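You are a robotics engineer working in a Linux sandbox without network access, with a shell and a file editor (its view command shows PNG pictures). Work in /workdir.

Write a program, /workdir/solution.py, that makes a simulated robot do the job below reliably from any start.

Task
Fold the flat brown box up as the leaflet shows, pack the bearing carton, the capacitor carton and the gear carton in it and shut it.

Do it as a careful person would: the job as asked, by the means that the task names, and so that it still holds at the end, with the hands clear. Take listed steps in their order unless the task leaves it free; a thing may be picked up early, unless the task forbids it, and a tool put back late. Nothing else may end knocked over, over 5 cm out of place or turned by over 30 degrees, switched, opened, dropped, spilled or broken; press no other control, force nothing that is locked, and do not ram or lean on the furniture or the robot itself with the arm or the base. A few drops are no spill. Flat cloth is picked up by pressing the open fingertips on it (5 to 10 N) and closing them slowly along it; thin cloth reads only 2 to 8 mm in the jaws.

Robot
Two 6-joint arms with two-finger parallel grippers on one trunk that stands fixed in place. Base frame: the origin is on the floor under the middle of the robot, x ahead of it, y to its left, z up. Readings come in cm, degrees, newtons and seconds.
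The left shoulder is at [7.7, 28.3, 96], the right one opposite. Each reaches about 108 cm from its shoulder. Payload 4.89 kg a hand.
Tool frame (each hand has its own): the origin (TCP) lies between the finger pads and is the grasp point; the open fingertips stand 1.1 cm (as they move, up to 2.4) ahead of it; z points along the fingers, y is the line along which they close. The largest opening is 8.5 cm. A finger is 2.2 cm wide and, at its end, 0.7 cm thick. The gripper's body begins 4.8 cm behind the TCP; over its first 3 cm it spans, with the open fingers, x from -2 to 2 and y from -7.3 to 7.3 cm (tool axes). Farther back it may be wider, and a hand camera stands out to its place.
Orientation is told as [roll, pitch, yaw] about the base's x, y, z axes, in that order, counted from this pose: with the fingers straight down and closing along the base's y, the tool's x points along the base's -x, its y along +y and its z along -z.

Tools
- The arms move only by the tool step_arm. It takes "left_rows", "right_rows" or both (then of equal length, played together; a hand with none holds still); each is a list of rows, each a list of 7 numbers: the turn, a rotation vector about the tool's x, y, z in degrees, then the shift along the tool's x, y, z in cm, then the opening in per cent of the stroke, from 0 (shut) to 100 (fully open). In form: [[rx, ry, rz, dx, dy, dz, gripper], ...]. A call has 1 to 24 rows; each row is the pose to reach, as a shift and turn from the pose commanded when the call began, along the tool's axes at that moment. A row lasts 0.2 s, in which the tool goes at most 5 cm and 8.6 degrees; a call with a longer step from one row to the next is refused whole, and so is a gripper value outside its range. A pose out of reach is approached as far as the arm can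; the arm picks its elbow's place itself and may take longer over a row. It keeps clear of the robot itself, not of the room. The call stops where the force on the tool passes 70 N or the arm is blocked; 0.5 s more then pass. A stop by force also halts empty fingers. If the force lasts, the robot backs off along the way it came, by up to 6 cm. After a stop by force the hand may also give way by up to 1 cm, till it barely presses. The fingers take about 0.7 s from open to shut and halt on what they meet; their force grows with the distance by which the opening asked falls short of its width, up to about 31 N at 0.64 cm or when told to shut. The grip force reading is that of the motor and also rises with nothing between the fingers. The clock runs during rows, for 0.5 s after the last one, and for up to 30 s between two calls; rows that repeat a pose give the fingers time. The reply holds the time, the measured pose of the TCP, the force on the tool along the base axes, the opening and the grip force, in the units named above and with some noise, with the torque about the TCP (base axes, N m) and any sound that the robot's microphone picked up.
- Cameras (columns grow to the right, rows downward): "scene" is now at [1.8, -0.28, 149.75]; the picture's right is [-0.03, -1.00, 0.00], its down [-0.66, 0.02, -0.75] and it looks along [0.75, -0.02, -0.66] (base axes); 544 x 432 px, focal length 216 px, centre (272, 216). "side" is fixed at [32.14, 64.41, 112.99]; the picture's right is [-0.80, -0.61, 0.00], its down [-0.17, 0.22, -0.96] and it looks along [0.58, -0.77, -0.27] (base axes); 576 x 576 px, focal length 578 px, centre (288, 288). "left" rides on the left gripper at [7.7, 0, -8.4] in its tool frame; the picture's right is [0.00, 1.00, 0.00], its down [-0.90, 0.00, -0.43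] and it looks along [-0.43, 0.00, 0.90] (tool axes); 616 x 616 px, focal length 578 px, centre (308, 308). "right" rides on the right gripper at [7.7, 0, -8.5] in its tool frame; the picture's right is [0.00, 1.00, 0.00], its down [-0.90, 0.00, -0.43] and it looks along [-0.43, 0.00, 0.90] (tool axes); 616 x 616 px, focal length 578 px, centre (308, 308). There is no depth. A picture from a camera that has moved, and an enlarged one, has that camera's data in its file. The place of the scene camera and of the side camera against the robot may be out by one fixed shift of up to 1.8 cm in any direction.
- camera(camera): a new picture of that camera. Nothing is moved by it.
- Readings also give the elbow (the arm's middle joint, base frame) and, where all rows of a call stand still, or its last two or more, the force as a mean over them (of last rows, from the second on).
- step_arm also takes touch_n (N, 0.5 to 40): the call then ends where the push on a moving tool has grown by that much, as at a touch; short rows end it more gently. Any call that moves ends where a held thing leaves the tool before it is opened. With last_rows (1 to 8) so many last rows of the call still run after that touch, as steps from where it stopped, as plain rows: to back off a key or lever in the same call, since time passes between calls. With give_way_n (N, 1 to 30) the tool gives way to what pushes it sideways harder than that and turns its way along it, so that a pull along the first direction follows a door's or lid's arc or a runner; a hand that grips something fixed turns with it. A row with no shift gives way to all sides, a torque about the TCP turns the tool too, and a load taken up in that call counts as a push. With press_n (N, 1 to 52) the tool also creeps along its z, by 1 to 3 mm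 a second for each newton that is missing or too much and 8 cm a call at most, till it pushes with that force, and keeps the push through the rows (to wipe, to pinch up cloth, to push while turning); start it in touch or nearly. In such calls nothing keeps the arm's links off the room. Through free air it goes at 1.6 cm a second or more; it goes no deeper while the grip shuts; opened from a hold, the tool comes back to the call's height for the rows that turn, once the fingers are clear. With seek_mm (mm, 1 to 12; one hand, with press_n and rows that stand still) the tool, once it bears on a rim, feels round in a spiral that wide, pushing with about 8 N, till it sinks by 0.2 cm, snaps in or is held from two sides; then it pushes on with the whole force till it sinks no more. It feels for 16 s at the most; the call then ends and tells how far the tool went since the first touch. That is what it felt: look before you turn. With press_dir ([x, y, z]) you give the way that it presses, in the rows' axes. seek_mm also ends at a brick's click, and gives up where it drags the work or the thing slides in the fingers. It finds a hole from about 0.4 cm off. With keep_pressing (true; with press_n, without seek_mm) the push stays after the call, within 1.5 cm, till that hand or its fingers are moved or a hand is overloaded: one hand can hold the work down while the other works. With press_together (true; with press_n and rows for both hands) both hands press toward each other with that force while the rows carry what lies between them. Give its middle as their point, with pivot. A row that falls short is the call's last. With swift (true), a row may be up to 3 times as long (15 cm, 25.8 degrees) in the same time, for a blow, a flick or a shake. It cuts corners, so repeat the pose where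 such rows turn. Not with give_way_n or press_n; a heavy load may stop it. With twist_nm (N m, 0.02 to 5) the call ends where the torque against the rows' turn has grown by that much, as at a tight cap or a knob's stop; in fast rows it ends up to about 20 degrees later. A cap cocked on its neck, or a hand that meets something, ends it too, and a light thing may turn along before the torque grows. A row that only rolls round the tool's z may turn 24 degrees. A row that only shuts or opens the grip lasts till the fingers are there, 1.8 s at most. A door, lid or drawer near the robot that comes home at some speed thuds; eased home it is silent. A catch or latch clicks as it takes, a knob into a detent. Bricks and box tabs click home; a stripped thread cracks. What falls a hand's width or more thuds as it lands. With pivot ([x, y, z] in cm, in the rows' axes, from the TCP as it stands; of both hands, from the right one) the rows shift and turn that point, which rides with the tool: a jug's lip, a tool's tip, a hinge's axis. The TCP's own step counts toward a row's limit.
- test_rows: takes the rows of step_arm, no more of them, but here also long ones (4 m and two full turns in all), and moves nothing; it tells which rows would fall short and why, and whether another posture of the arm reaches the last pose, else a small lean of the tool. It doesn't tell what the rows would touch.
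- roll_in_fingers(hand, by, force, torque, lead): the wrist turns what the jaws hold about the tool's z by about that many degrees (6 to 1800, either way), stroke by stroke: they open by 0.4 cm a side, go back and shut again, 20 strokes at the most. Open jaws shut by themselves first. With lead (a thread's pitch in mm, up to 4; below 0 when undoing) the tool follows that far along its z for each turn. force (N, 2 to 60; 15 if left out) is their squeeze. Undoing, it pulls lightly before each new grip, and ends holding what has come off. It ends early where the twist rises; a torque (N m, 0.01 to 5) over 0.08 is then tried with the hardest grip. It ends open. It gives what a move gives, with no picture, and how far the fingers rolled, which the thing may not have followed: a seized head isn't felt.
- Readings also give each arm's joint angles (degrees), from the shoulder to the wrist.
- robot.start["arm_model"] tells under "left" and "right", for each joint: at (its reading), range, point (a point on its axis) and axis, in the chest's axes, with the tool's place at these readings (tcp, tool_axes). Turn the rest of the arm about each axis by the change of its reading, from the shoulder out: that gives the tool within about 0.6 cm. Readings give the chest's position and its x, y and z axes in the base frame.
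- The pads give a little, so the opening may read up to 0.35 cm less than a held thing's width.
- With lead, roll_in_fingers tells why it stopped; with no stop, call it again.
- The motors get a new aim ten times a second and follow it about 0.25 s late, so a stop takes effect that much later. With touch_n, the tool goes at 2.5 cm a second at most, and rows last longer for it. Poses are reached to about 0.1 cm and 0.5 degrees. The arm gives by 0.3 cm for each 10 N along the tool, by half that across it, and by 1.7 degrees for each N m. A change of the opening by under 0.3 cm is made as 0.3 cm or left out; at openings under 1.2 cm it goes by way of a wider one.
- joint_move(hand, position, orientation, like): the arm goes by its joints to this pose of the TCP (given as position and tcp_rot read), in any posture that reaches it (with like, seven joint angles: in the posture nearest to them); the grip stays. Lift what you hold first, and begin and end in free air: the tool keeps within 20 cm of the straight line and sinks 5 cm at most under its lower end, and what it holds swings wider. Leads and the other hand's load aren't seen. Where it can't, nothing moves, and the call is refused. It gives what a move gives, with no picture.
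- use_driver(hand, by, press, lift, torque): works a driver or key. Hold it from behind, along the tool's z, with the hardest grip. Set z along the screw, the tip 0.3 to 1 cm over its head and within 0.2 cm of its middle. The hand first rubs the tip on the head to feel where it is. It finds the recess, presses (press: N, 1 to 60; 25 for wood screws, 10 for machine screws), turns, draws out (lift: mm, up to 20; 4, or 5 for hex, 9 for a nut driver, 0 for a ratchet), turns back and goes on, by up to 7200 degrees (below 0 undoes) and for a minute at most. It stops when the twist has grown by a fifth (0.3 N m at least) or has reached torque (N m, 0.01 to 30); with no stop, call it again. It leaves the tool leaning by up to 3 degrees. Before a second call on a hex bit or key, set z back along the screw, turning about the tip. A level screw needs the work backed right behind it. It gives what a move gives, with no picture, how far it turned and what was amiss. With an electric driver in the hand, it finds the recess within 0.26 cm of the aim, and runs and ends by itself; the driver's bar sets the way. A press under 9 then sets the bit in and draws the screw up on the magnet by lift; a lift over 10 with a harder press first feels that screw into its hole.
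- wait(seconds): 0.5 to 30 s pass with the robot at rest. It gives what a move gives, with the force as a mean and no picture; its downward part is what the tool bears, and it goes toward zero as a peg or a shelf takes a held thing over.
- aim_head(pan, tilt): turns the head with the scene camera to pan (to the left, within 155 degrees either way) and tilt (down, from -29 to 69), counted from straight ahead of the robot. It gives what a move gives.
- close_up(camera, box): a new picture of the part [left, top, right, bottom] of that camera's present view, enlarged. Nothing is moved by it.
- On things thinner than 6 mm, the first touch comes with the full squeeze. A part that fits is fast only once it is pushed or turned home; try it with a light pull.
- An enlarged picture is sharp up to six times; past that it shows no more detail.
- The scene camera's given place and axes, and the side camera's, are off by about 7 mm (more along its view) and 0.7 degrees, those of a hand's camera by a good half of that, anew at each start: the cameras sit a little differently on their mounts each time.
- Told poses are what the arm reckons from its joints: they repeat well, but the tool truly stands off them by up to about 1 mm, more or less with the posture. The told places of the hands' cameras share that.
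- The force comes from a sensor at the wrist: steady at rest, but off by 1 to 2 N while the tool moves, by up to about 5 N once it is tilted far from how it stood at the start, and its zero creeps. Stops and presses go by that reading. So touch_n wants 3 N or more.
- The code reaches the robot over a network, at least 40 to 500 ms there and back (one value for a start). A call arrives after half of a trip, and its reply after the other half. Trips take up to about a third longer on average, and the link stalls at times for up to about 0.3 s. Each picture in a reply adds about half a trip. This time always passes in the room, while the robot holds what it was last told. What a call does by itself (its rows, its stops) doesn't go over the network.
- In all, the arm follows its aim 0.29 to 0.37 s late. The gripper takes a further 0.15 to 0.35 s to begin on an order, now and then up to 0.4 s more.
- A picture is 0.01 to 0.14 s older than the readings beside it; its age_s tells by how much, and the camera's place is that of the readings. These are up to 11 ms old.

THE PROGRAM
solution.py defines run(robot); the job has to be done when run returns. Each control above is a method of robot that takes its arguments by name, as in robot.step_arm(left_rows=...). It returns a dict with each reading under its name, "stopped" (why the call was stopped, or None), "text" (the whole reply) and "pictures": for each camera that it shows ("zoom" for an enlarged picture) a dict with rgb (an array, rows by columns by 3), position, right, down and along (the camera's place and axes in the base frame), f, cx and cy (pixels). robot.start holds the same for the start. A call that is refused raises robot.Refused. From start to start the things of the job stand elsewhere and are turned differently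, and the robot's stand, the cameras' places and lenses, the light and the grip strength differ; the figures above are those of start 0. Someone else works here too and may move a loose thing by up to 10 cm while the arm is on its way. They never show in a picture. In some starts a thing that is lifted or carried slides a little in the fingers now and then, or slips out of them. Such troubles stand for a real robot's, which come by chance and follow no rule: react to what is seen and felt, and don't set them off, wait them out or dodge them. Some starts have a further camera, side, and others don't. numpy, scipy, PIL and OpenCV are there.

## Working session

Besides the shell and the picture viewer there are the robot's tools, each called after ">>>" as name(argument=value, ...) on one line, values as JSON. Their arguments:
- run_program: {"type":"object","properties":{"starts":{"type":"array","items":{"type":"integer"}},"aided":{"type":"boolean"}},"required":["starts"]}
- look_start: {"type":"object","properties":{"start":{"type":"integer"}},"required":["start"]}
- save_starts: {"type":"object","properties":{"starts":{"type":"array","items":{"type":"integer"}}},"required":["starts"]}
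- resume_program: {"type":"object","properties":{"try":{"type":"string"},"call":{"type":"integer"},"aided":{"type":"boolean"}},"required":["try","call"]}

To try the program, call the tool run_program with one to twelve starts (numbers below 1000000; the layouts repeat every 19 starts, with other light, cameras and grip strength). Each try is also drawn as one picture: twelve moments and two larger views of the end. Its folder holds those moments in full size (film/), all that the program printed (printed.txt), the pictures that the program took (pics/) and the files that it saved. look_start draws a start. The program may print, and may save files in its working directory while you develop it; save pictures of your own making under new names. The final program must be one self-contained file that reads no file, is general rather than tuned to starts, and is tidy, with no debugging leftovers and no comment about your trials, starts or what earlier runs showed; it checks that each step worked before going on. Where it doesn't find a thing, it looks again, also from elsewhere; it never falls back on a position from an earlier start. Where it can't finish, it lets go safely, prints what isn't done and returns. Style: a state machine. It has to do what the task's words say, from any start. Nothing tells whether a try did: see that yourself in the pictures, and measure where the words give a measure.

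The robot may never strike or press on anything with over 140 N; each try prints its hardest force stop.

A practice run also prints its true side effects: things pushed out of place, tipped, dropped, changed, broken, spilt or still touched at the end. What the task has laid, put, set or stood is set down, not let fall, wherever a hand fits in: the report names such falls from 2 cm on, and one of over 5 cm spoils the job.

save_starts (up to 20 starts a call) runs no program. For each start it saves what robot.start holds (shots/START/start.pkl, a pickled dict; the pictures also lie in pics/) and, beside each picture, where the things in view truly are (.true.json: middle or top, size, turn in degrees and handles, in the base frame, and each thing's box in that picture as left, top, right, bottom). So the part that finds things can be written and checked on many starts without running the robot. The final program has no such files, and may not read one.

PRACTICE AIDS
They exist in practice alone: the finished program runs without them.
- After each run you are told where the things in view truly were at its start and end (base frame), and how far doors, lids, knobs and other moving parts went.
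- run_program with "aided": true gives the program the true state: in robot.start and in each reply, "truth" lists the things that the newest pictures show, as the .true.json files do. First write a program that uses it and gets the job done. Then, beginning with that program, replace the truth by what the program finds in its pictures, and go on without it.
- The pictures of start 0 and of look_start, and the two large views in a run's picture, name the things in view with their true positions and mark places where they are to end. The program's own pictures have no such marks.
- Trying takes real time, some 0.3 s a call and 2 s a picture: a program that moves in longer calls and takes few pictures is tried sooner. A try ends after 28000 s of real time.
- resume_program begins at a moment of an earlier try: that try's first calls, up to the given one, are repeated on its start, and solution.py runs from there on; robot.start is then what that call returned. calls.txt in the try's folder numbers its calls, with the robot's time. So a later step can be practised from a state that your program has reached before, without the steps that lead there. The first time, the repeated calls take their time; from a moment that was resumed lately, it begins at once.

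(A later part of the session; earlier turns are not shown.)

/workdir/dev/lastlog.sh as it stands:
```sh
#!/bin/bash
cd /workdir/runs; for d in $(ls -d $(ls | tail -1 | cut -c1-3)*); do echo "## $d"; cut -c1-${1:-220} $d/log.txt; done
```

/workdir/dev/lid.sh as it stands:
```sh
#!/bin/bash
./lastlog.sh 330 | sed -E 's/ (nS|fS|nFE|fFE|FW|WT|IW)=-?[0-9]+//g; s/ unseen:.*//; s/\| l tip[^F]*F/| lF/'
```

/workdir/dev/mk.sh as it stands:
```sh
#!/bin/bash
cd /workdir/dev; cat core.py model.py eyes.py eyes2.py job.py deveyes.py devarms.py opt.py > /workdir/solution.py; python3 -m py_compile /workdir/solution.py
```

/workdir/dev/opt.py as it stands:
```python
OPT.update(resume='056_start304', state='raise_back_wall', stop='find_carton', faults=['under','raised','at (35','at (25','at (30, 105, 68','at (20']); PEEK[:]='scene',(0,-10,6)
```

```bash
cd /workdir/dev && ./lid.sh | cut -c1-220 | grep -v '^     >  box' | grep -v 'carton#' 
```

```text
## 070_start304
resumed fold_lid_edges 418.5 419.3
== raise_back_wall 419.3
beside t=438.0 | lF[-6.9   0.48 29.6 ] g0.0 | r tip[-14.6  -20.68  -2.33] e[ 0.08 -0.04 -0.06] F[-1.4 -1.3 -0.1] g0.0
under t=440.6 | lF[-6.5   0.48 30.  ] g0.0 | r tip[-12.08 -20.64  -2.33] e[ 0.1  -0.01 -0.06] F[-1.7  -1.41 -0.4 ] g0.0
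Trouble with raising the back wall: injected at under.
== recover 440.6
     look#0 [73.08 16.11 76.05] -0.1 err[-0.02  0.01  0.05] -0.07 q0.25 0.33 bw=-0/0 lid=1/-0 ns=88/90 nbe=92/93  6.8s
== raise_back_wall 450.5
beside t=478.6 | lF[-7.1   2.49 31.  ] g0.0 | r tip[-14.69 -20.59  -2.12] e[-0.    0.05  0.2 ] F[-1.6 -1.5 -0.2] g0.0
under t=481.2 | lF[-6.4   2.29 30.4 ] g0.0 | r tip[-12.2  -20.51  -2.16] e[-0.01  0.14  0.16] F[-1.6 -1.6 -0.3] g0.0
raised t=514.5 | lF[-2.64  0.29 29.52] g0.0 | r tip[-12.32  -7.51  10.41] e[-0.14 -0.01  0.25] F[-0.92 -2.61 -0.29] g0.0
Trouble with raising the back wall: injected at raised.
== recover 514.5
     look#1 [73.16 16.32 76.05] 0.3 err[-0.04  0.02  0.05] 0.27 q0.28 0.33 bw=33/36 lid=2/-1 ns=96/90 nbe=91/92  7.1s
== raise_back_wall 524.6
== fold_lid_edges 524.6
around t=552.7 | lF[-5.   -0.17 30.7 ] g0.0 | r tip[-11.23 -21.3    9.09] e[-0.02  0.01 -0.07] F[-4.11 -1.78  2.2 ] g3.48
at (35, 92, 0) t=560.7 | lF[-4.6  -0.37 30.8 ] g0.0 | r tip[ -7.99 -19.04  11.88] e[ 0.1   0.03 -0.1 ] F[-1.71 -1.09  2.7 ] g0.33
Trouble with folding the lid's wings and flap: injected at at (35, 92, 0).
== recover 560.7
     look#2 [73.31 16.51 76.05] 1.1 err[0.01 0.01 0.05] 0.06 q0.30 0.34 bw=34/37 lid=3/-2 ns=92/90 nbe=91/92 nwg=49  8.0s
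== fold_lid_edges 572.4
around t=601.5 | lF[-4.71 -0.41 30.  ] g0.0 | r tip[-10.12 -19.61  11.37] e[0.02 0.15 0.09] F[-3.93 -1.72  2.2 ] g3.48
at (35, 92, 0) t=607.9 | lF[-4.41 -0.31 29.3 ] g0.0 | r tip[ -8.03 -18.87  12.05] e[0.05 0.14 0.03] F[-3.52 -0.93  1.3 ] g0.33
at (30, 105, -68) t=612.5 | lF[-4.43 -1.71 30.2 ] g0.0 | r tip[ -7.61 -21.01  10.53] e[0.08 0.24 0.1 ] F[ 4.39  4.32 -1.2 ] g0.37
at (30, 108, -60) t=615.5 | lF[-4.21 -0.72 29.9 ] g0.0 | r tip[ -7.54 -21.16  10.48] e[ 0.05 -0.02  0.09] F[ 3.83  1.43 -1.4 ] g0.37
at (25, 145, -60) t=618.5 | lF[-5.03 -1.7  30.9 ] g0.0 | r tip[ -6.5  -22.11   8.7 ] e[0.09 0.19 0.14] F[4.28 4.22 1.1 ] g0.37
Trouble with folding the lid's wings and flap: injected at at (25, 145, -60).
== recover 618.5
   NOTE 622.4 ['right hand out of reach, approached as far as the arm can: row 3 (row 3: joint 3 at its end (1 is at the shoulder); short by 1.8 cm and 0.0 degrees)']
     look#3 [73.36 16.62 76.05] -0.2 err[-0.04  0.02  0.05] 0.23 q0.28 0.34 bw=28/30 lid=0 ns=91/89 nbe=91/92 nwg=76/76  7.8s
== fold_lid_edges 630.9
around t=660.5 | lF[-4.8  -1.32 29.9 ] g0.0 | r tip[ -8.87 -20.84  10.39] e[ 0.05 -0.02  0.13] F[-4.79 -1.92  2.5 ] g3.48
at (35, 92, 0) t=665.4 | lF[-4.09 -1.91 29.5 ] g0.0 | r tip[ -8.02 -19.35  11.85] e[ 0.07 -0.    0.09] F[-0.8 -1.1  1.3] g0.33
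at (30, 105, -68) t=670.0 | lF[-4.79 -2.22 29.5 ] g0.0 | r tip[ -7.61 -21.42  10.29] e[0.08 0.12 0.19] F[ 4.19  4.21 -0.8 ] g0.37
at (30, 108, -60) t=673.0 | lF[-5.5  -1.22 30.  ] g0.0 | r tip[ -7.5  -21.55  10.16] e[ 0.08 -0.12  0.1 ] F[ 3.9   1.21 -0.8 ] g0.37
at (25, 145, -60) t=676.0 | lF[-5.59 -2.12 30.3 ] g0.0 | r tip[ -6.52 -22.44   8.36] e[0.07 0.1  0.16] F[3.38 6.01 0.  ] g0.37
held t=702.4 | lF[-4.71 -2.77 29.81] g0.0 | r tip[ -6.56 -22.45   8.28] e[0.03 0.07 0.07] F[1.31 4.56 0.8 ] g0.33
     look#4 [73.55 16.5  76.05] -1.0 err[-0.05  0.    0.05] 0.17 q0.34 0.37 bw=36/38 lid=2 nwg=92/86  4.1s
around t=724.7 | lF[ 0.97 -3.88 30.4 ] g0.0 | r tip[ 11.23 -20.87   9.79] e[ 0.02 -0.03 -0.03] F[-4.08 -1.27  2.2 ] g3.48
at (35, 92, 0) t=732.6 | lF[ 0.85 -2.89 30.6 ] g0.0 | r tip[  8.09 -19.1   11.9 ] e[-0.02  0.02 -0.04] F[-3.47 -1.56  1.9 ] g0.33
at (30, 105, 68) t=737.2 | lF[ 1.16 -3.58 30.3 ] g0.0 | r tip[  7.64 -21.22  10.3 ] e[-0.06  0.12 -0.03] F[-2.87  3.75 -1.5 ] g0.37
Trouble with folding the lid's wings and flap: injected at at (30, 105, 68).
== recover 737.2
     look#5 [73.51 16.84 76.05] -1.3 err[0.01 0.04 0.05] -0.06 q0.30 0.33 bw=33 lid=3/-2 nwg=88/86 fwg=59  6.8s
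== fold_lid_edges 750.4
around t=779.4 | lF[-4.88 -0.91 29.8 ] g0.0 | r tip[  9.86 -19.7   11.43] e[0.09 0.05 0.09] F[-4.87 -1.51  1.7 ] g3.48
at (35, 92, 0) t=783.9 | lF[-4.58 -0.8  29.  ] g0.0 | r tip[  8.23 -18.98  12.09] e[ 0.13 -0.    0.05] F[-3.86 -2.08  1.7 ] g0.33
at (30, 105, 68) t=788.5 | lF[-3.97 -1.29 28.9 ] g0.0 | r tip[  7.79 -21.11  10.53] e[0.07 0.11 0.06] F[-1.07  3.18 -1.3 ] g0.33
at (30, 108, 60) t=791.6 | lF[-2.19 -0.35 28.7 ] g0.0 | r tip[  7.72 -21.17  10.48] e[ 0.12 -0.04  0.05] F[-2.04 -2.55  0.2 ] g0.33
at (25, 145, 60) t=794.6 | lF[-1.08 -0.72 29.4 ] g0.0 | r tip[  6.59 -22.18   8.69] e[-0.01  0.11  0.08] F[-6.51  0.56 -1.  ] g0.37
held t=820.9 | lF[ 0.34 -1.73 28.5 ] g0.0 | r tip[  6.73 -22.17   8.69] e[0.12 0.1  0.07] F[-3.38  1.88 -1.45] g0.33
     look#6 [73.67 16.73 76.05] -0.7 err[-0.03  0.03  0.05] -0.02 q0.34 0.39 bw=36/38 lid=3 fwg=85  4.3s
around t=846.4 | lF[-1.59 -0.72 29.3 ] g0.0 | r tip[  0.08 -25.2   13.68] e[ 0.08 -0.02  0.01] F[-4.38 -1.45  1.8 ] g3.48
at (20, 110, 0) t=854.3 | lF[-1.49 -1.22 29.5 ] g0.0 | r tip[  0.15 -25.63   8.99] e[0.15 0.04 0.06] F[ 0.59  0.91 -0.6 ] g0.33
Trouble with folding the lid's wings and flap: injected at at (20, 110, 0).
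== recover 854.3
     look#7 [73.72 17.87 76.05] -1.9 err[ 0.02 -0.03  0.05] 0.30 q0.30 0.32 bw=31 lid=5/-1 flap=54/53 fwg=85/86  7.7s
== fold_lid_edges 866.7
== find_carton 877.9
```

```bash
cd /workdir/dev && : > opt.py && ./mk.sh
```

```text
(no output)
```

>>> run_program(starts=[330,331,332,333,334,335,336,337,338,339,340,341], aided=false)

```text
start 330: the program ran to its end; ended at 817 s after 311 calls; force stops 0; side effects: none; picture: runs/071_start330/film.png
truly, at the start (base frame, cm): flat brown box middle [69.6, 4.2, 76.1], turned 159.0 degrees; bearing carton middle [90.3, 13.3, 77.2], turned -93.0 degrees; flat brown box inside top [69.6, 4.0, 76.3], turned 159.0 degrees; capacitor carton middle [90.5, 3.5, 77.3], turned -71.0 degrees; gear carton middle [87.4, -6.7, 77.1], turned -90.0 degrees; flat brown box lid middle [62.4, -15.1, 76.1], turned to 0.0 degrees (shut 90.0, open 0.0); flat brown box lid flap middle [59.0, -24.1, 76.1], turned to 0.0 degrees (shut 90.0, open 0.0); flat brown box right lid wing middle [52.8, -11.9, 76.1], turned to 0.0 degrees (shut 90.0, open 0.0); flat brown box left lid wing middle [71.6, -19.0, 76.1], turned to 0.0 degrees (shut 90.0, open 0.0); flat brown box back wall middle [65.9, -5.7, 76.1], turned to -0.0 degrees (shut 90.0, open 0.0); test block lid middle [87.3, 40.0, 79.0], turned to -0.0 degrees (shut 0.0, open 100.0); flat brown box right back ear middle [55.6, -1.8, 76.1], turned to 0.0 degrees (shut 90.0, open 0.0); flat brown box left back ear middle [76.3, -9.6, 76.1], turned to 0.0 degrees (shut 90.0, open 0.0); quick-connect test block middle [88.0, 40.0, 78.1], turned -90.0 degrees; flat brown box inner wall middle [75.3, 19.1, 76.1], turned to 0.0 degrees (shut 90.0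, open 0.0); flat brown box right front ear middle [63.1, 18.1, 76.1], turned to -0.0 degrees (shut 90.0, open 0.0)
truly, at the end (base frame, cm): flat brown box middle [63.5, 15.7, 76.1], turned -179.0 degrees; bearing carton middle [58.8, 15.3, 77.5], turned -89.0 degrees; flat brown box inside top [63.6, 15.6, 76.3], turned -179.0 degrees; capacitor carton middle [63.8, 15.5, 77.6], turned -89.0 degrees; gear carton middle [68.8, 15.6, 77.4], turned -88.0 degrees; flat brown box wall top middle [63.3, 23.6, 81.0], turned to 88.8 degrees (shut 90.0, open 0.0); flat brown box right front ear middle [57.6, 23.4, 78.6], turned to 89.6 degrees (shut 90.0, open 0.0); flat brown box front wall middle [63.3, 23.9, 78.6], turned to 89.4 degrees (shut 90.0, open 0.0); flat brown box inner wall middle [63.4, 23.2, 78.6], turned to 90.4 degrees (shut 90.0, open 0.0); flat brown box lid flap middle [63.4, 22.8, 78.4], turned to 86.0 degrees (shut 90.0, open 0.0); flat brown box left front ear middle [69.1, 23.7, 78.6], turned to 89.6 degrees (shut 90.0, open 0.0); flat brown box lid middle [63.6, 15.1, 80.7], turned to 93.9 degrees (shut 90.0, open 0.0); flat brown box right side middle [54.9, 15.5, 78.6], turned to 89.6 degrees (shut 90.0, open 0.0); flat brown box right lid wing middle [55.3, 15.1, 78.8], turned to 87.8 degrees (shut 90.0, open 0.0); flat brown box left lid wing middle [71.8, 15.6, 78.8], turned to 87.8 degrees (shut 90.0, open 0.0); flat brown box left side middle [72.2, 16.0, 78.6], turned to 89.6 degrees (shut 90.0, open 0.0)
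truly, parts that move: flat brown box lid turns from 90 (shut) to 0 (open) degrees: 0 at the start, -8.9 to 93.9 on the way, 93.9 at the end; flat brown box lid flap turns from 90 (shut) to 0 (open) degrees: 0 at the start, 0 to 109.8 on the way, 86 at the end; flat brown box right lid wing turns from 90 (shut) to 0 (open) degrees: 0 at the start, -0.1 to 144.5 on the way, 87.8 at the end; flat brown box left lid wing turns from 90 (shut) to 0 (open) degrees: 0 at the start, 0 to 144.7 on the way, 87.8 at the end; flat brown box back wall turns from 90 (shut) to 0 (open) degrees: -0 at the start, -1.7 to 90.6 on the way, 88.3 at the end; test block lid turns from 0 (shut) to 100 (open) degrees: -0 at the start, -0 to -0 on the way, -0 at the end; flat brown box right back ear turns from 90 (shut) to 0 (open) degrees: 0 at the start, -27.9 to 165 on the way, 91.6 at the end; flat brown box left back ear turns from 90 (shut) to 0 (open) degrees: 0 at the start, -23 to 165.4 on the way, 90.6 at the end
Trouble with putting the cartons in: the left arm was stopped (stopped in row 9 (left hand): the held thing left the tool; the commanded pose is now the measured one).
The box is folded, packed and shut.

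start 331: the program ran to its end; ended at 798 s after 292 calls; force stops 0; side effects: none; picture: runs/071_start331/film.png
truly, at the start (base frame, cm): flat brown box middle [71.2, 4.2, 76.1], turned 171.0 degrees; bearing carton middle [90.3, 7.8, 77.2], turned -89.0 degrees; flat brown box inside top [71.1, 4.0, 76.3], turned 171.0 degrees; capacitor carton middle [90.4, -0.8, 77.3], turned -103.0 degrees; gear carton middle [87.8, -10.2, 77.1], turned -121.0 degrees; flat brown box right lid wing middle [58.0, -15.0, 76.1], turned to 0.0 degrees (shut 90.0, open 0.0); flat brown box right back ear middle [58.6, -4.5, 76.1], turned to 0.0 degrees (shut 90.0, open 0.0); flat brown box lid middle [68.0, -16.2, 76.1], turned to 0.0 degrees (shut 90.0, open 0.0); flat brown box lid flap middle [66.5, -25.7, 76.1], turned to 0.0 degrees (shut 90.0, open 0.0); flat brown box inner wall middle [73.6, 20.0, 76.1], turned to 0.0 degrees (shut 90.0, open 0.0); flat brown box right front ear middle [61.9, 16.5, 76.1], turned to -0.0 degrees (shut 90.0, open 0.0); test block lid middle [87.2, 35.0, 79.0], turned to -0.0 degrees (shut 0.0, open 100.0); flat brown box wall top middle [73.2, 17.3, 76.1], turned to -0.0 degrees (shut 90.0, open 0.0); flat brown box back wall middle [69.5, -6.3, 76.1], turned to -0.0 degrees (shut 90.0, open 0.0); flat brown box front wall middle [72.8, 14.6, 76.1], turned to -0.0 degrees (shut 90.0, open 0.0); quick-connect test block middle [88.0, 35.0, 78.1], turned -90.0 degrees
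truly, at the end (base frame, cm): flat brown box middle [63.8, 15.8, 76.1], turned -180.0 degrees; bearing carton middle [59.1, 15.3, 77.5], turned -89.0 degrees; flat brown box inside top [63.8, 15.6, 76.3], turned -180.0 degrees; capacitor carton middle [64.2, 15.5, 77.6], turned -90.0 degrees; gear carton middle [69.1, 15.5, 77.4], turned -90.0 degrees; flat brown box wall top middle [63.8, 23.6, 81.0], turned to 88.3 degrees (shut 90.0, open 0.0); flat brown box right front ear middle [58.1, 23.6, 78.6], turned to 89.6 degrees (shut 90.0, open 0.0); flat brown box front wall middle [63.8, 24.0, 78.6], turned to 89.4 degrees (shut 90.0, open 0.0); flat brown box inner wall middle [63.8, 23.3, 78.6], turned to 90.9 degrees (shut 90.0, open 0.0); flat brown box lid flap middle [63.8, 22.8, 78.5], turned to 86.0 degrees (shut 90.0, open 0.0); flat brown box left front ear middle [69.6, 23.6, 78.6], turned to 89.6 degrees (shut 90.0, open 0.0); flat brown box lid middle [63.9, 15.1, 80.7], turned to 93.8 degrees (shut 90.0, open 0.0); flat brown box right side middle [55.2, 15.8, 78.6], turned to 89.5 degrees (shut 90.0, open 0.0); flat brown box right lid wing middle [55.6, 15.4, 78.9], turned to 87.8 degrees (shut 90.0, open 0.0); flat brown box left lid wing middle [72.1, 15.4, 78.9], turned to 87.8 degrees (shut 90.0, open 0.0); flat brown box left side middle [72.5, 15.8, 78.6], turned to 89.5 degrees (shut 90.0, open 0.0)
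truly, parts that move: flat brown box right lid wing turns from 90 (shut) to 0 (open) degrees: 0 at the start, 0 to 144.4 on the way, 87.8 at the end; flat brown box right back ear turns from 90 (shut) to 0 (open) degrees: 0 at the start, -27.9 to 164.1 on the way, 90.1 at the end; flat brown box lid turns from 90 (shut) to 0 (open) degrees: 0 at the start, -9.6 to 93.8 on the way, 93.8 at the end; flat brown box lid flap turns from 90 (shut) to 0 (open) degrees: 0 at the start, 0 to 109.2 on the way, 86 at the end; flat brown box inner wall turns from 90 (shut) to 0 (open) degrees: 0 at the start, 0 to 121.8 on the way, 90.9 at the end; flat brown box right front ear turns from 90 (shut) to 0 (open) degrees: -0 at the start, -27.9 to 165 on the way, 89.6 at the end; test block lid turns from 0 (shut) to 100 (open) degrees: -0 at the start, -0 to -0 on the way, -0 at the end; flat brown box wall top turns from 90 (shut) to 0 (open) degrees: -0 at the start, -0 to 90.9 on the way, 88.3 at the end
The box is folded, packed and shut.

start 332: the program ran to its end; ended at 857 s after 297 calls; force stops 0; side effects: none; picture: runs/071_start332/film.png
truly, at the start (base frame, cm): flat brown box middle [60.6, 11.5, 76.1], turned -169.0 degrees; bearing carton middle [84.9, 21.7, 77.2], turned -82.0 degrees; flat brown box inside top [60.7, 11.3, 76.3], turned -169.0 degrees; capacitor carton middle [85.2, 11.7, 77.3], turned -105.0 degrees; gear carton middle [82.2, 1.4, 77.1], turned -122.0 degrees; test block lid middle [82.3, 45.0, 79.0], turned to -0.0 degrees (shut 0.0, open 100.0); flat brown box inner wall middle [57.7, 27.2, 76.1], turned to 0.0 degrees (shut 90.0, open 0.0); flat brown box right lid wing middle [54.6, -11.0, 76.1], turned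 to 0.0 degrees (shut 90.0, open 0.0); quick-connect test block middle [83.0, 45.0, 78.1], turned -90.0 degrees; flat brown box wall top middle [58.2, 24.5, 76.1], turned to -0.0 degrees (shut 90.0, open 0.0); flat brown box lid middle [64.4, -8.8, 76.1], turned to 0.0 degrees (shut 90.0, open 0.0); flat brown box left front ear middle [69.5, 24.1, 76.1], turned to -0.0 degrees (shut 90.0, open 0.0); flat brown box right back ear middle [51.7, -0.9, 76.1], turned to 0.0 degrees (shut 90.0, open 0.0); flat brown box lid flap middle [66.2, -18.2, 76.1], turned to 0.0 degrees (shut 90.0, open 0.0); flat brown box front wall middle [58.7, 21.9, 76.1], turned to -0.0 degrees (shut 90.0, open 0.0); flat brown box back wall middle [62.6, 1.1, 76.1], turned to -0.0 degrees (shut 90.0, open 0.0)
truly, at the end (base frame, cm): flat brown box middle [58.7, 16.0, 76.1], turned -179.0 degrees; bearing carton middle [54.0, 15.6, 77.5], turned -89.0 degrees; flat brown box inside top [58.7, 15.8, 76.3], turned -179.0 degrees; capacitor carton middle [59.0, 15.7, 77.6], turned -88.0 degrees; gear carton middle [63.8, 15.9, 77.4], turned -89.0 degrees; flat brown box wall top middle [58.5, 23.8, 81.0], turned to 88.7 degrees (shut 90.0, open 0.0); flat brown box right front ear middle [52.8, 23.7, 78.6], turned to 89.6 degrees (shut 90.0, open 0.0); flat brown box front wall middle [58.5, 24.1, 78.6], turned to 89.4 degrees (shut 90.0, open 0.0); flat brown box inner wall middle [58.6, 23.4, 78.6], turned to 90.4 degrees (shut 90.0, open 0.0); flat brown box lid flap middle [58.6, 23.0, 78.8], turned to 86.8 degrees (shut 90.0, open 0.0); flat brown box left front ear middle [64.3, 23.9, 78.6], turned to 89.6 degrees (shut 90.0, open 0.0); flat brown box lid middle [58.7, 15.3, 80.9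], turned to 92.9 degrees (shut 90.0, open 0.0); flat brown box right lid wing middle [50.5, 15.4, 79.0], turned to 87.7 degrees (shut 90.0, open 0.0); flat brown box right side middle [50.0, 15.8, 78.6], turned to 89.3 degrees (shut 90.0, open 0.0); flat brown box left lid wing middle [67.0, 15.8, 79.0], turned to 87.7 degrees (shut 90.0, open 0.0); flat brown box left side middle [67.4, 16.2, 78.6], turned to 89.3 degrees (shut 90.0, open 0.0)
truly, parts that move: test block lid turns from 0 (shut) to 100 (open) degrees: -0 at the start, -0 to -0 on the way, -0 at the end; flat brown box inner wall turns from 90 (shut) to 0 (open) degrees: 0 at the start, 0 to 123.5 on the way, 90.4 at the end; flat brown box right lid wing turns from 90 (shut) to 0 (open) degrees: 0 at the start, 0 to 144.8 on the way, 87.7 at the end; flat brown box wall top turns from 90 (shut) to 0 (open) degrees: -0 at the start, -0 to 91.4 on the way, 88.7 at the end; flat brown box lid turns from 90 (shut) to 0 (open) degrees: 0 at the start, -11.1 to 92.9 on the way, 92.9 at the end; flat brown box left front ear turns from 90 (shut) to 0 (open) degrees: -0 at the start, -24 to 165.1 on the way, 89.6 at the end; flat brown box right back ear turns from 90 (shut) to 0 (open) degrees: 0 at the start, -28.2 to 166.3 on the way, 90.9 at the end; flat brown box lid flap turns from 90 (shut) to 0 (open) degrees: 0 at the start, -0.1 to 109.4 on the way, 86.8 at the end
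The box is folded, packed and shut.

start 333: the program ran to its end; ended at 808 s after 293 calls; force stops 0; side effects: none; picture: runs/071_start333/film.png
truly, at the start (base frame, cm): flat brown box middle [74.0, -9.6, 76.1], turned 178.0 degrees; bearing carton middle [94.3, 5.6, 77.2], turned -88.0 degrees; flat brown box inside top [74.0, -9.8, 76.3], turned 178.0 degrees; capacitor carton middle [95.1, -5.0, 77.3], turned -83.0 degrees; gear carton middle [95.2, -17.7, 77.1], turned -84.0 degrees; flat brown box lid flap middle [72.8, -39.8, 76.1], turned to 0.0 degrees (shut 90.0, open 0.0); flat brown box right lid wing middle [63.1, -30.1, 76.1], turned to 0.0 degrees (shut 90.0, open 0.0); flat brown box lid middle [73.2, -30.2, 76.1], turned to 0.0 degrees (shut 90.0, open 0.0); flat brown box left lid wing middle [83.2, -30.9, 76.1], turned to 0.0 degrees (shut 90.0, open 0.0); flat brown box right back ear middle [62.6, -19.7, 76.1], turned to 0.0 degrees (shut 90.0, open 0.0); flat brown box back wall middle [73.6, -20.2, 76.1], turned to -0.0 degrees (shut 90.0, open 0.0); flat brown box right front ear middle [63.4, 1.6, 76.1], turned to -0.0 degrees (shut 90.0, open 0.0); flat brown box inner wall middle [74.7, 6.4, 76.1], turned to 0.0 degrees (shut 90.0, open 0.0); flat brown box wall top middle [74.6, 3.7, 76.1], turned to -0.0 degrees (shut 90.0, open 0.0); flat brown box left back ear middle [84.6, -20.6, 76.1], turned to 0.0 degrees (shut 90.0, open 0.0); flat brown box front wall middle [74.5, 1.0, 76.1], turned to -0.0 degrees (shut 90.0, open 0.0)
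truly, at the end (base frame, cm): flat brown box middle [69.0, 15.8, 76.1], turned -178.0 degrees; bearing carton middle [64.3, 15.4, 77.5], turned -88.0 degrees; flat brown box inside top [69.0, 15.7, 76.3], turned -178.0 degrees; capacitor carton middle [69.2, 15.4, 77.6], turned -88.0 degrees; gear carton middle [74.2, 15.7, 77.4], turned -89.0 degrees; flat brown box wall top middle [68.7, 23.7, 81.0], turned to 84.9 degrees (shut 90.0, open 0.0); flat brown box right front ear middle [63.0, 23.5, 78.6], turned to 89.6 degrees (shut 90.0, open 0.0); flat brown box front wall middle [68.7, 24.0, 78.6], turned to 89.4 degrees (shut 90.0, open 0.0); flat brown box inner wall middle [68.7, 23.3, 78.6], turned to 94.2 degrees (shut 90.0, open 0.0); flat brown box lid flap middle [68.7, 22.9, 78.5], turned to 86.3 degrees (shut 90.0, open 0.0); flat brown box left front ear middle [74.5, 23.9, 78.6], turned to 89.6 degrees (shut 90.0, open 0.0); flat brown box lid middle [69.0, 15.2, 80.7], turned to 93.6 degrees (shut 90.0, open 0.0); flat brown box right side middle [60.3, 15.6, 78.6], turned to 89.5 degrees (shut 90.0, open 0.0); flat brown box right lid wing middle [60.7, 15.2, 78.9], turned to 87.8 degrees (shut 90.0, open 0.0); flat brown box left lid wing middle [77.3, 15.7, 78.9], turned to 87.8 degrees (shut 90.0, open 0.0); flat brown box left side middle [77.6, 16.1, 78.6], turned to 89.5 degrees (shut 90.0, open 0.0)
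truly, parts that move: flat brown box lid flap turns from 90 (shut) to 0 (open) degrees: 0 at the start, 0 to 109.2 on the way, 86.3 at the end; flat brown box right lid wing turns from 90 (shut) to 0 (open) degrees: 0 at the start, -0.4 to 144.4 on the way, 87.8 at the end; flat brown box lid turns from 90 (shut) to 0 (open) degrees: 0 at the start, -6.8 to 93.6 on the way, 93.6 at the end; flat brown box left lid wing turns from 90 (shut) to 0 (open) degrees: 0 at the start, 0 to 144.7 on the way, 87.8 at the end; flat brown box right back ear turns from 90 (shut) to 0 (open) degrees: 0 at the start, -27.9 to 164.4 on the way, 91.3 at the end; flat brown box back wall turns from 90 (shut) to 0 (open) degrees: -0 at the start, -1.4 to 90.6 on the way, 88.2 at the end; flat brown box right front ear turns from 90 (shut) to 0 (open) degrees: -0 at the start, -27.9 to 165.6 on the way, 89.6 at the end; flat brown box inner wall turns from 90 (shut) to 0 (open) degrees: 0 at the start, 0 to 125.4 on the way, 94.2 at the end
The box is folded, packed and shut.

start 334: the program ran to its end; ended at 775 s after 293 calls; force stops 0; side effects: none; picture: runs/071_start334/film.png
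truly, at the start (base frame, cm): flat brown box middle [67.5, 1.1, 76.1], turned -176.0 degrees; bearing carton middle [85.9, 11.2, 77.2], turned -115.0 degrees; flat brown box inside top [67.5, 1.0, 76.3], turned -176.0 degrees; capacitor carton middle [85.6, 1.7, 77.3], turned -85.0 degrees; gear carton middle [85.6, -6.7, 77.1], turned -89.0 degrees; flat brown box right lid wing middle [59.1, -20.5, 76.1], turned to 0.0 degrees (shut 90.0, open 0.0); flat brown box lid flap middle [69.8, -29.0, 76.1], turned to 0.0 degrees (shut 90.0, open 0.0); flat brown box lid middle [69.1, -19.4, 76.1], turned to 0.0 degrees (shut 90.0, open 0.0); flat brown box right back ear middle [57.3, -10.2, 76.1], turned to 0.0 degrees (shut 90.0, open 0.0); flat brown box back wall middle [68.3, -9.4, 76.1], turned to -0.0 degrees (shut 90.0, open 0.0); flat brown box left lid wing middle [79.1, -19.0, 76.1], turned to 0.0 degrees (shut 90.0, open 0.0); flat brown box inner wall middle [66.3, 17.1, 76.1], turned to 0.0 degrees (shut 90.0, open 0.0); flat brown box right front ear middle [55.7, 11.0, 76.1], turned to -0.0 degrees (shut 90.0, open 0.0); flat brown box left back ear middle [79.3, -8.5, 76.1], turned to 0.0 degrees (shut 90.0, open 0.0); flat brown box wall top middle [66.5, 14.4, 76.1], turned to -0.0 degrees (shut 90.0, open 0.0); flat brown box right side middle [56.5, 0.3, 76.1], turned to 0.0 degrees (shut 90.0, open 0.0)
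truly, at the end (base frame, cm): flat brown box middle [58.6, 15.7, 76.1], turned -179.0 degrees; bearing carton middle [53.6, 15.1, 77.5], turned -88.0 degrees; flat brown box inside top [58.6, 15.5, 76.3], turned -179.0 degrees; capacitor carton middle [58.7, 15.4, 77.6], turned -89.0 degrees; gear carton middle [63.7, 15.5, 77.4], turned -89.0 degrees; flat brown box wall top middle [58.4, 23.5, 81.0], turned to 88.7 degrees (shut 90.0, open 0.0); flat brown box right front ear middle [52.6, 23.4, 78.6], turned to 89.6 degrees (shut 90.0, open 0.0); flat brown box front wall middle [58.4, 23.9, 78.6], turned to 89.4 degrees (shut 90.0, open 0.0); flat brown box inner wall middle [58.4, 23.2, 78.6], turned to 90.4 degrees (shut 90.0, open 0.0); flat brown box lid flap middle [58.4, 22.7, 78.9], turned to 86.7 degrees (shut 90.0, open 0.0); flat brown box left front ear middle [64.2, 23.7, 78.6], turned to 89.6 degrees (shut 90.0, open 0.0); flat brown box lid middle [58.6, 15.0, 80.9], turned to 92.9 degrees (shut 90.0, open 0.0); flat brown box right lid wing middle [50.3, 15.1, 79.0], turned to 87.7 degrees (shut 90.0, open 0.0); flat brown box right side middle [49.9, 15.5, 78.6], turned to 89.3 degrees (shut 90.0, open 0.0); flat brown box left lid wing middle [66.9, 15.5, 79.0], turned to 87.7 degrees (shut 90.0, open 0.0); flat brown box left side middle [67.3, 15.9, 78.6], turned to 89.3 degrees (shut 90.0, open 0.0)
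truly, parts that move: flat brown box right lid wing turns from 90 (shut) to 0 (open) degrees: 0 at the start, -0.1 to 144.5 on the way, 87.7 at the end; flat brown box lid flap turns from 90 (shut) to 0 (open) degrees: 0 at the start, 0 to 109.8 on the way, 86.7 at the end; flat brown box lid turns from 90 (shut) to 0 (open) degrees: 0 at the start, -7.9 to 92.9 on the way, 92.9 at the end; flat brown box right back ear turns from 90 (shut) to 0 (open) degrees: 0 at the start, -40.9 to 165.2 on the way, 89.6 at the end; flat brown box back wall turns from 90 (shut) to 0 (open) degrees: -0 at the start, -1.7 to 90.6 on the way, 87.5 at the end; flat brown box left lid wing turns from 90 (shut) to 0 (open) degrees: 0 at the start, 0 to 144.9 on the way, 87.7 at the end; flat brown box inner wall turns from 90 (shut) to 0 (open) degrees: 0 at the start, 0 to 121.3 on the way, 90.4 at the end; flat brown box right front ear turns from 90 (shut) to 0 (open) degrees: -0 at the start, -41 to 161.6 on the way, 89.6 at the end
The box is folded, packed and shut.

start 335: the program ran to its end; ended at 901 s after 312 calls; force stops 0; side effects: none; picture: runs/071_start335/film.png
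truly, at the start (base frame, cm): flat brown box middle [65.1, 1.9, 76.1], turned 179.0 degrees; bearing carton middle [89.5, 13.8, 77.2], turned -72.0 degrees; flat brown box inside top [65.1, 1.7, 76.3], turned 179.0 degrees; capacitor carton middle [89.0, 4.5, 77.3], turned -86.0 degrees; gear carton middle [88.0, -5.0, 77.1], turned -98.0 degrees; flat brown box lid flap middle [64.5, -28.3, 76.1], turned to 0.0 degrees (shut 90.0, open 0.0); flat brown box lid middle [64.7, -18.7, 76.1], turned to 0.0 degrees (shut 90.0, open 0.0); flat brown box right lid wing middle [54.6, -18.8, 76.1], turned to 0.0 degrees (shut 90.0, open 0.0); flat brown box left lid wing middle [74.7, -19.2, 76.1], turned to 0.0 degrees (shut 90.0, open 0.0); flat brown box right front ear middle [54.3, 12.9, 76.1], turned to -0.0 degrees (shut 90.0, open 0.0); flat brown box inner wall middle [65.4, 17.9, 76.1], turned to 0.0 degrees (shut 90.0, open 0.0); flat brown box back wall middle [64.9, -8.7, 76.1], turned to -0.0 degrees (shut 90.0, open 0.0); flat brown box wall top middle [65.4, 15.2, 76.1], turned to -0.0 degrees (shut 90.0, open 0.0); flat brown box right back ear middle [53.9, -8.4, 76.1], turned to 0.0 degrees (shut 90.0, open 0.0); flat brown box front wall middle [65.3, 12.5, 76.1], turned to -0.0 degrees (shut 90.0, open 0.0); flat brown box left back ear middle [75.9, -8.8, 76.1], turned to 0.0 degrees (shut 90.0, open 0.0)
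truly, at the end (base frame, cm): flat brown box middle [63.4, 15.9, 76.1], turned -178.0 degrees; bearing carton middle [58.7, 15.3, 77.5], turned -87.0 degrees; flat brown box inside top [63.4, 15.8, 76.3], turned -178.0 degrees; capacitor carton middle [63.7, 15.8, 77.6], turned -88.0 degrees; gear carton middle [68.6, 15.8, 77.4], turned -87.0 degrees; flat brown box wall top middle [63.1, 23.8, 81.0], turned to 90.2 degrees (shut 90.0, open 0.0); flat brown box right front ear middle [57.4, 23.6, 78.6], turned to 89.6 degrees (shut 90.0, open 0.0); flat brown box front wall middle [63.1, 24.1, 78.6], turned to 89.4 degrees (shut 90.0, open 0.0); flat brown box inner wall middle [63.1, 23.4, 78.6], turned to 88.9 degrees (shut 90.0, open 0.0); flat brown box lid flap middle [63.2, 23.0, 78.7], turned to 86.0 degrees (shut 90.0, open 0.0); flat brown box left front ear middle [68.9, 24.0, 78.6], turned to 89.6 degrees (shut 90.0, open 0.0); flat brown box lid middle [63.5, 15.2, 80.8], turned to 93.7 degrees (shut 90.0, open 0.0); flat brown box right side middle [54.8, 15.6, 78.6], turned to 89.4 degrees (shut 90.0, open 0.0); flat brown box right lid wing middle [55.2, 15.2, 78.9], turned to 87.7 degrees (shut 90.0, open 0.0); flat brown box left lid wing middle [71.7, 15.8, 78.9], turned to 87.7 degrees (shut 90.0, open 0.0); flat brown box left side middle [72.1, 16.3, 78.6], turned to 89.4 degrees (shut 90.0, open 0.0)
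truly, parts that move: flat brown box lid flap turns from 90 (shut) to 0 (open) degrees: 0 at the start, 0 to 108.9 on the way, 86 at the end; flat brown box lid turns from 90 (shut) to 0 (open) degrees: 0 at the start, -6.1 to 93.7 on the way, 93.7 at the end; flat brown box right lid wing turns from 90 (shut) to 0 (open) degrees: 0 at the start, -0.4 to 143.8 on the way, 87.7 at the end; flat brown box left lid wing turns from 90 (shut) to 0 (open) degrees: 0 at the start, 0 to 144.7 on the way, 87.7 at the end; flat brown box right front ear turns from 90 (shut) to 0 (open) degrees: -0 at the start, -27.9 to 164.7 on the way, 89.6 at the end; flat brown box inner wall turns from 90 (shut) to 0 (open) degrees: 0 at the start, 0 to 123.8 on the way, 88.9 at the end; flat brown box back wall turns from 90 (shut) to 0 (open) degrees: -0 at the start, -1.7 to 90.6 on the way, 87.5 at the end; flat brown box wall top turns from 90 (shut) to 0 (open) degrees: -0 at the start, -0 to 92.9 on the way, 90.2 at the end
Trouble with putting the cartons in: the left arm was stopped (stopped in row 7 (left hand): the held thing left the tool; the commanded pose is now the measured one).
The box is folded, packed and shut.

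start 336: the program ran to its end; ended at 893 s after 307 calls; force stops 0; side effects: none; picture: runs/071_start336/film.png
truly, at the start (base frame, cm): flat brown box middle [79.7, -8.2, 76.1], turned -171.0 degrees; bearing carton middle [99.4, 7.5, 77.2], turned -110.0 degrees; flat brown box inside top [79.8, -8.4, 76.3], turned -171.0 degrees; capacitor carton middle [98.3, -4.8, 77.3], turned -82.0 degrees; gear carton middle [100.5, -16.6, 77.1], turned -101.0 degrees; flat brown box right lid wing middle [73.1, -30.5, 76.1], turned to 0.0 degrees (shut 90.0, open 0.0); flat brown box right back ear middle [70.5, -20.4, 76.1], turned to 0.0 degrees (shut 90.0, open 0.0); flat brown box right side middle [68.8, -10.0, 76.1], turned to 0.0 degrees (shut 90.0, open 0.0); flat brown box inner wall middle [77.2, 7.6, 76.1], turned to 0.0 degrees (shut 90.0, open 0.0); flat brown box right front ear middle [67.1, 0.6, 76.1], turned to -0.0 degrees (shut 90.0, open 0.0); flat brown box wall top middle [77.6, 4.9, 76.1], turned to -0.0 degrees (shut 90.0, open 0.0); flat brown box lid middle [83.0, -28.6, 76.1], turned to 0.0 degrees (shut 90.0, open 0.0); flat brown box front wall middle [78.1, 2.2, 76.1], turned to -0.0 degrees (shut 90.0, open 0.0); flat brown box back wall middle [81.4, -18.7, 76.1], turned to -0.0 degrees (shut 90.0, open 0.0); flat brown box lid flap middle [84.5, -38.1, 76.1], turned to 0.0 degrees (shut 90.0, open 0.0); flat brown box left front ear middle [88.9, 4.1, 76.1], turned to -0.0 degrees (shut 90.0, open 0.0)
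truly, at the end (base frame, cm): flat brown box middle [73.3, 15.7, 76.1], turned -179.0 degrees; bearing carton middle [68.6, 15.4, 77.5], turned -89.0 degrees; flat brown box inside top [73.3, 15.5, 76.3], turned -179.0 degrees; capacitor carton middle [73.5, 15.3, 77.6], turned -89.0 degrees; gear carton middle [78.3, 15.5, 77.4], turned -89.0 degrees; flat brown box wall top middle [73.1, 23.6, 81.0], turned to 88.6 degrees (shut 90.0, open 0.0); flat brown box right front ear middle [67.4, 23.4, 78.6], turned to 89.6 degrees (shut 90.0, open 0.0); flat brown box front wall middle [73.1, 23.9, 78.6], turned to 89.4 degrees (shut 90.0, open 0.0); flat brown box inner wall middle [73.2, 23.2, 78.6], turned to 90.6 degrees (shut 90.0, open 0.0); flat brown box lid flap middle [73.2, 22.7, 78.6], turned to 85.5 degrees (shut 90.0, open 0.0); flat brown box left front ear middle [78.9, 23.7, 78.6], turned to 89.6 degrees (shut 90.0, open 0.0); flat brown box lid middle [73.3, 15.0, 80.7], turned to 94.1 degrees (shut 90.0, open 0.0); flat brown box right side middle [64.6, 15.5, 78.6], turned to 89.5 degrees (shut 90.0, open 0.0); flat brown box right lid wing middle [65.0, 15.1, 78.9], turned to 87.8 degrees (shut 90.0, open 0.0); flat brown box left lid wing middle [81.6, 15.4, 78.9], turned to 87.8 degrees (shut 90.0, open 0.0); flat brown box left side middle [82.0, 15.9, 78.6], turned to 89.5 degrees (shut 90.0, open 0.0)
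truly, parts that move: flat brown box right lid wing turns from 90 (shut) to 0 (open) degrees: 0 at the start, 0 to 144.2 on the way, 87.8 at the end; flat brown box right back ear turns from 90 (shut) to 0 (open) degrees: 0 at the start, -27.3 to 166 on the way, 89.5 at the end; flat brown box right side turns from 90 (shut) to 0 (open) degrees: 0 at the start, 0 to 145.9 on the way, 89.5 at the end; flat brown box inner wall turns from 90 (shut) to 0 (open) degrees: 0 at the start, 0 to 121.6 on the way, 90.6 at the end; flat brown box right front ear turns from 90 (shut) to 0 (open) degrees: -0 at the start, -27.3 to 164.6 on the way, 89.6 at the end; flat brown box wall top turns from 90 (shut) to 0 (open) degrees: -0 at the start, -0.1 to 91.3 on the way, 88.6 at the end; flat brown box lid turns from 90 (shut) to 0 (open) degrees: 0 at the start, -11.4 to 94.1 on the way, 94.1 at the end; flat brown box front wall turns from 90 (shut) to 0 (open) degrees: -0 at the start, -0 to 90.6 on the way, 89.4 at the end
Trouble with picking the cartons: the left arm was stopped (stopped in row 9 (left hand): the force on the tool changed by as much as was asked; the commanded pose now lies on the row's line, as far along as the tool got).
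The box is folded, packed and shut.

start 337: the program ran to its end; ended at 851 s after 294 calls; force stops 0; side effects: none; picture: runs/071_start337/film.png
truly, at the start (base frame, cm): flat brown box middle [70.5, 6.3, 76.1], turned -174.0 degrees; bearing carton middle [94.8, 11.5, 77.2], turned -76.0 degrees; flat brown box inside top [70.5, 6.1, 76.3], turned -174.0 degrees; capacitor carton middle [95.2, 4.2, 77.3], turned -87.0 degrees; gear carton middle [92.3, -8.9, 77.1], turned -107.0 degrees; flat brown box right front ear middle [58.4, 15.9, 76.1], turned to -0.0 degrees (shut 90.0, open 0.0); flat brown box right lid wing middle [62.6, -15.6, 76.1], turned to 0.0 degrees (shut 90.0, open 0.0); flat brown box lid flap middle [73.5, -23.8, 76.1], turned to 0.0 degrees (shut 90.0, open 0.0); flat brown box lid middle [72.6, -14.3, 76.1], turned to 0.0 degrees (shut 90.0, open 0.0); flat brown box inner wall middle [68.9, 22.2, 76.1], turned to 0.0 degrees (shut 90.0, open 0.0); flat brown box wall top middle [69.2, 19.5, 76.1], turned to -0.0 degrees (shut 90.0, open 0.0); flat brown box right side middle [59.5, 5.2, 76.1], turned to -0.0 degrees (shut 90.0, open 0.0); flat brown box front wall middle [69.4, 16.8, 76.1], turned to -0.0 degrees (shut 90.0, open 0.0); flat brown box right back ear middle [60.6, -5.3, 76.1], turned to 0.0 degrees (shut 90.0, open 0.0); flat brown box back wall middle [71.5, -4.3, 76.1], turned to -0.0 degrees (shut 90.0, open 0.0); flat brown box left lid wing middle [82.6, -13.6, 76.1], turned to 0.0 degrees (shut 90.0, open 0.0)
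truly, at the end (base frame, cm): flat brown box middle [68.5, 16.0, 76.1], turned -179.0 degrees; bearing carton middle [63.8, 15.9, 77.5], turned 1.0 degrees; flat brown box inside top [68.5, 15.8, 76.3], turned -179.0 degrees; capacitor carton middle [68.7, 15.8, 77.6], turned -89.0 degrees; gear carton middle [73.8, 15.9, 77.4], turned -90.0 degrees; flat brown box wall top middle [68.5, 23.8, 81.0], turned to 90.4 degrees (shut 90.0, open 0.0); flat brown box right front ear middle [62.7, 23.7, 78.6], turned to 89.6 degrees (shut 90.0, open 0.0); flat brown box front wall middle [68.5, 24.1, 78.6], turned to 89.4 degrees (shut 90.0, open 0.0); flat brown box inner wall middle [68.5, 23.4, 78.6], turned to 88.8 degrees (shut 90.0, open 0.0); flat brown box lid flap middle [68.5, 23.0, 78.8], turned to 86.5 degrees (shut 90.0, open 0.0); flat brown box left front ear middle [74.2, 23.9, 78.6], turned to 89.6 degrees (shut 90.0, open 0.0); flat brown box lid middle [68.5, 15.2, 80.9], turned to 93.2 degrees (shut 90.0, open 0.0); flat brown box right lid wing middle [60.3, 15.5, 79.0], turned to 87.7 degrees (shut 90.0, open 0.0); flat brown box right side middle [59.9, 15.9, 78.6], turned to 89.4 degrees (shut 90.0, open 0.0); flat brown box left lid wing middle [76.8, 15.6, 79.0], turned to 87.7 degrees (shut 90.0, open 0.0); flat brown box left side middle [77.2, 16.1, 78.6], turned to 89.4 degrees (shut 90.0, open 0.0)
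truly, parts that move: flat brown box right front ear turns from 90 (shut) to 0 (open) degrees: -0 at the start, -27.9 to 163.6 on the way, 89.6 at the end; flat brown box right lid wing turns from 90 (shut) to 0 (open) degrees: 0 at the start, -0.2 to 144.1 on the way, 87.7 at the end; flat brown box lid flap turns from 90 (shut) to 0 (open) degrees: 0 at the start, 0 to 109.6 on the way, 86.5 at the end; flat brown box lid turns from 90 (shut) to 0 (open) degrees: 0 at the start, -6.6 to 93.2 on the way, 93.2 at the end; flat brown box inner wall turns from 90 (shut) to 0 (open) degrees: 0 at the start, 0 to 122 on the way, 88.8 at the end; flat brown box wall top turns from 90 (shut) to 0 (open) degrees: -0 at the start, -0 to 93.2 on the way, 90.4 at the end; flat brown box right side turns from 90 (shut) to 0 (open) degrees: -0 at the start, -0 to 146.7 on the way, 89.4 at the end; flat brown box front wall turns from 90 (shut) to 0 (open) degrees: -0 at the start, -0 to 90.7 on the way, 89.4 at the end
The box is folded, packed and shut.

start 338: the program ran to its end; ended at 887 s after 307 calls; force stops 0; side effects: none; picture: runs/071_start338/film.png
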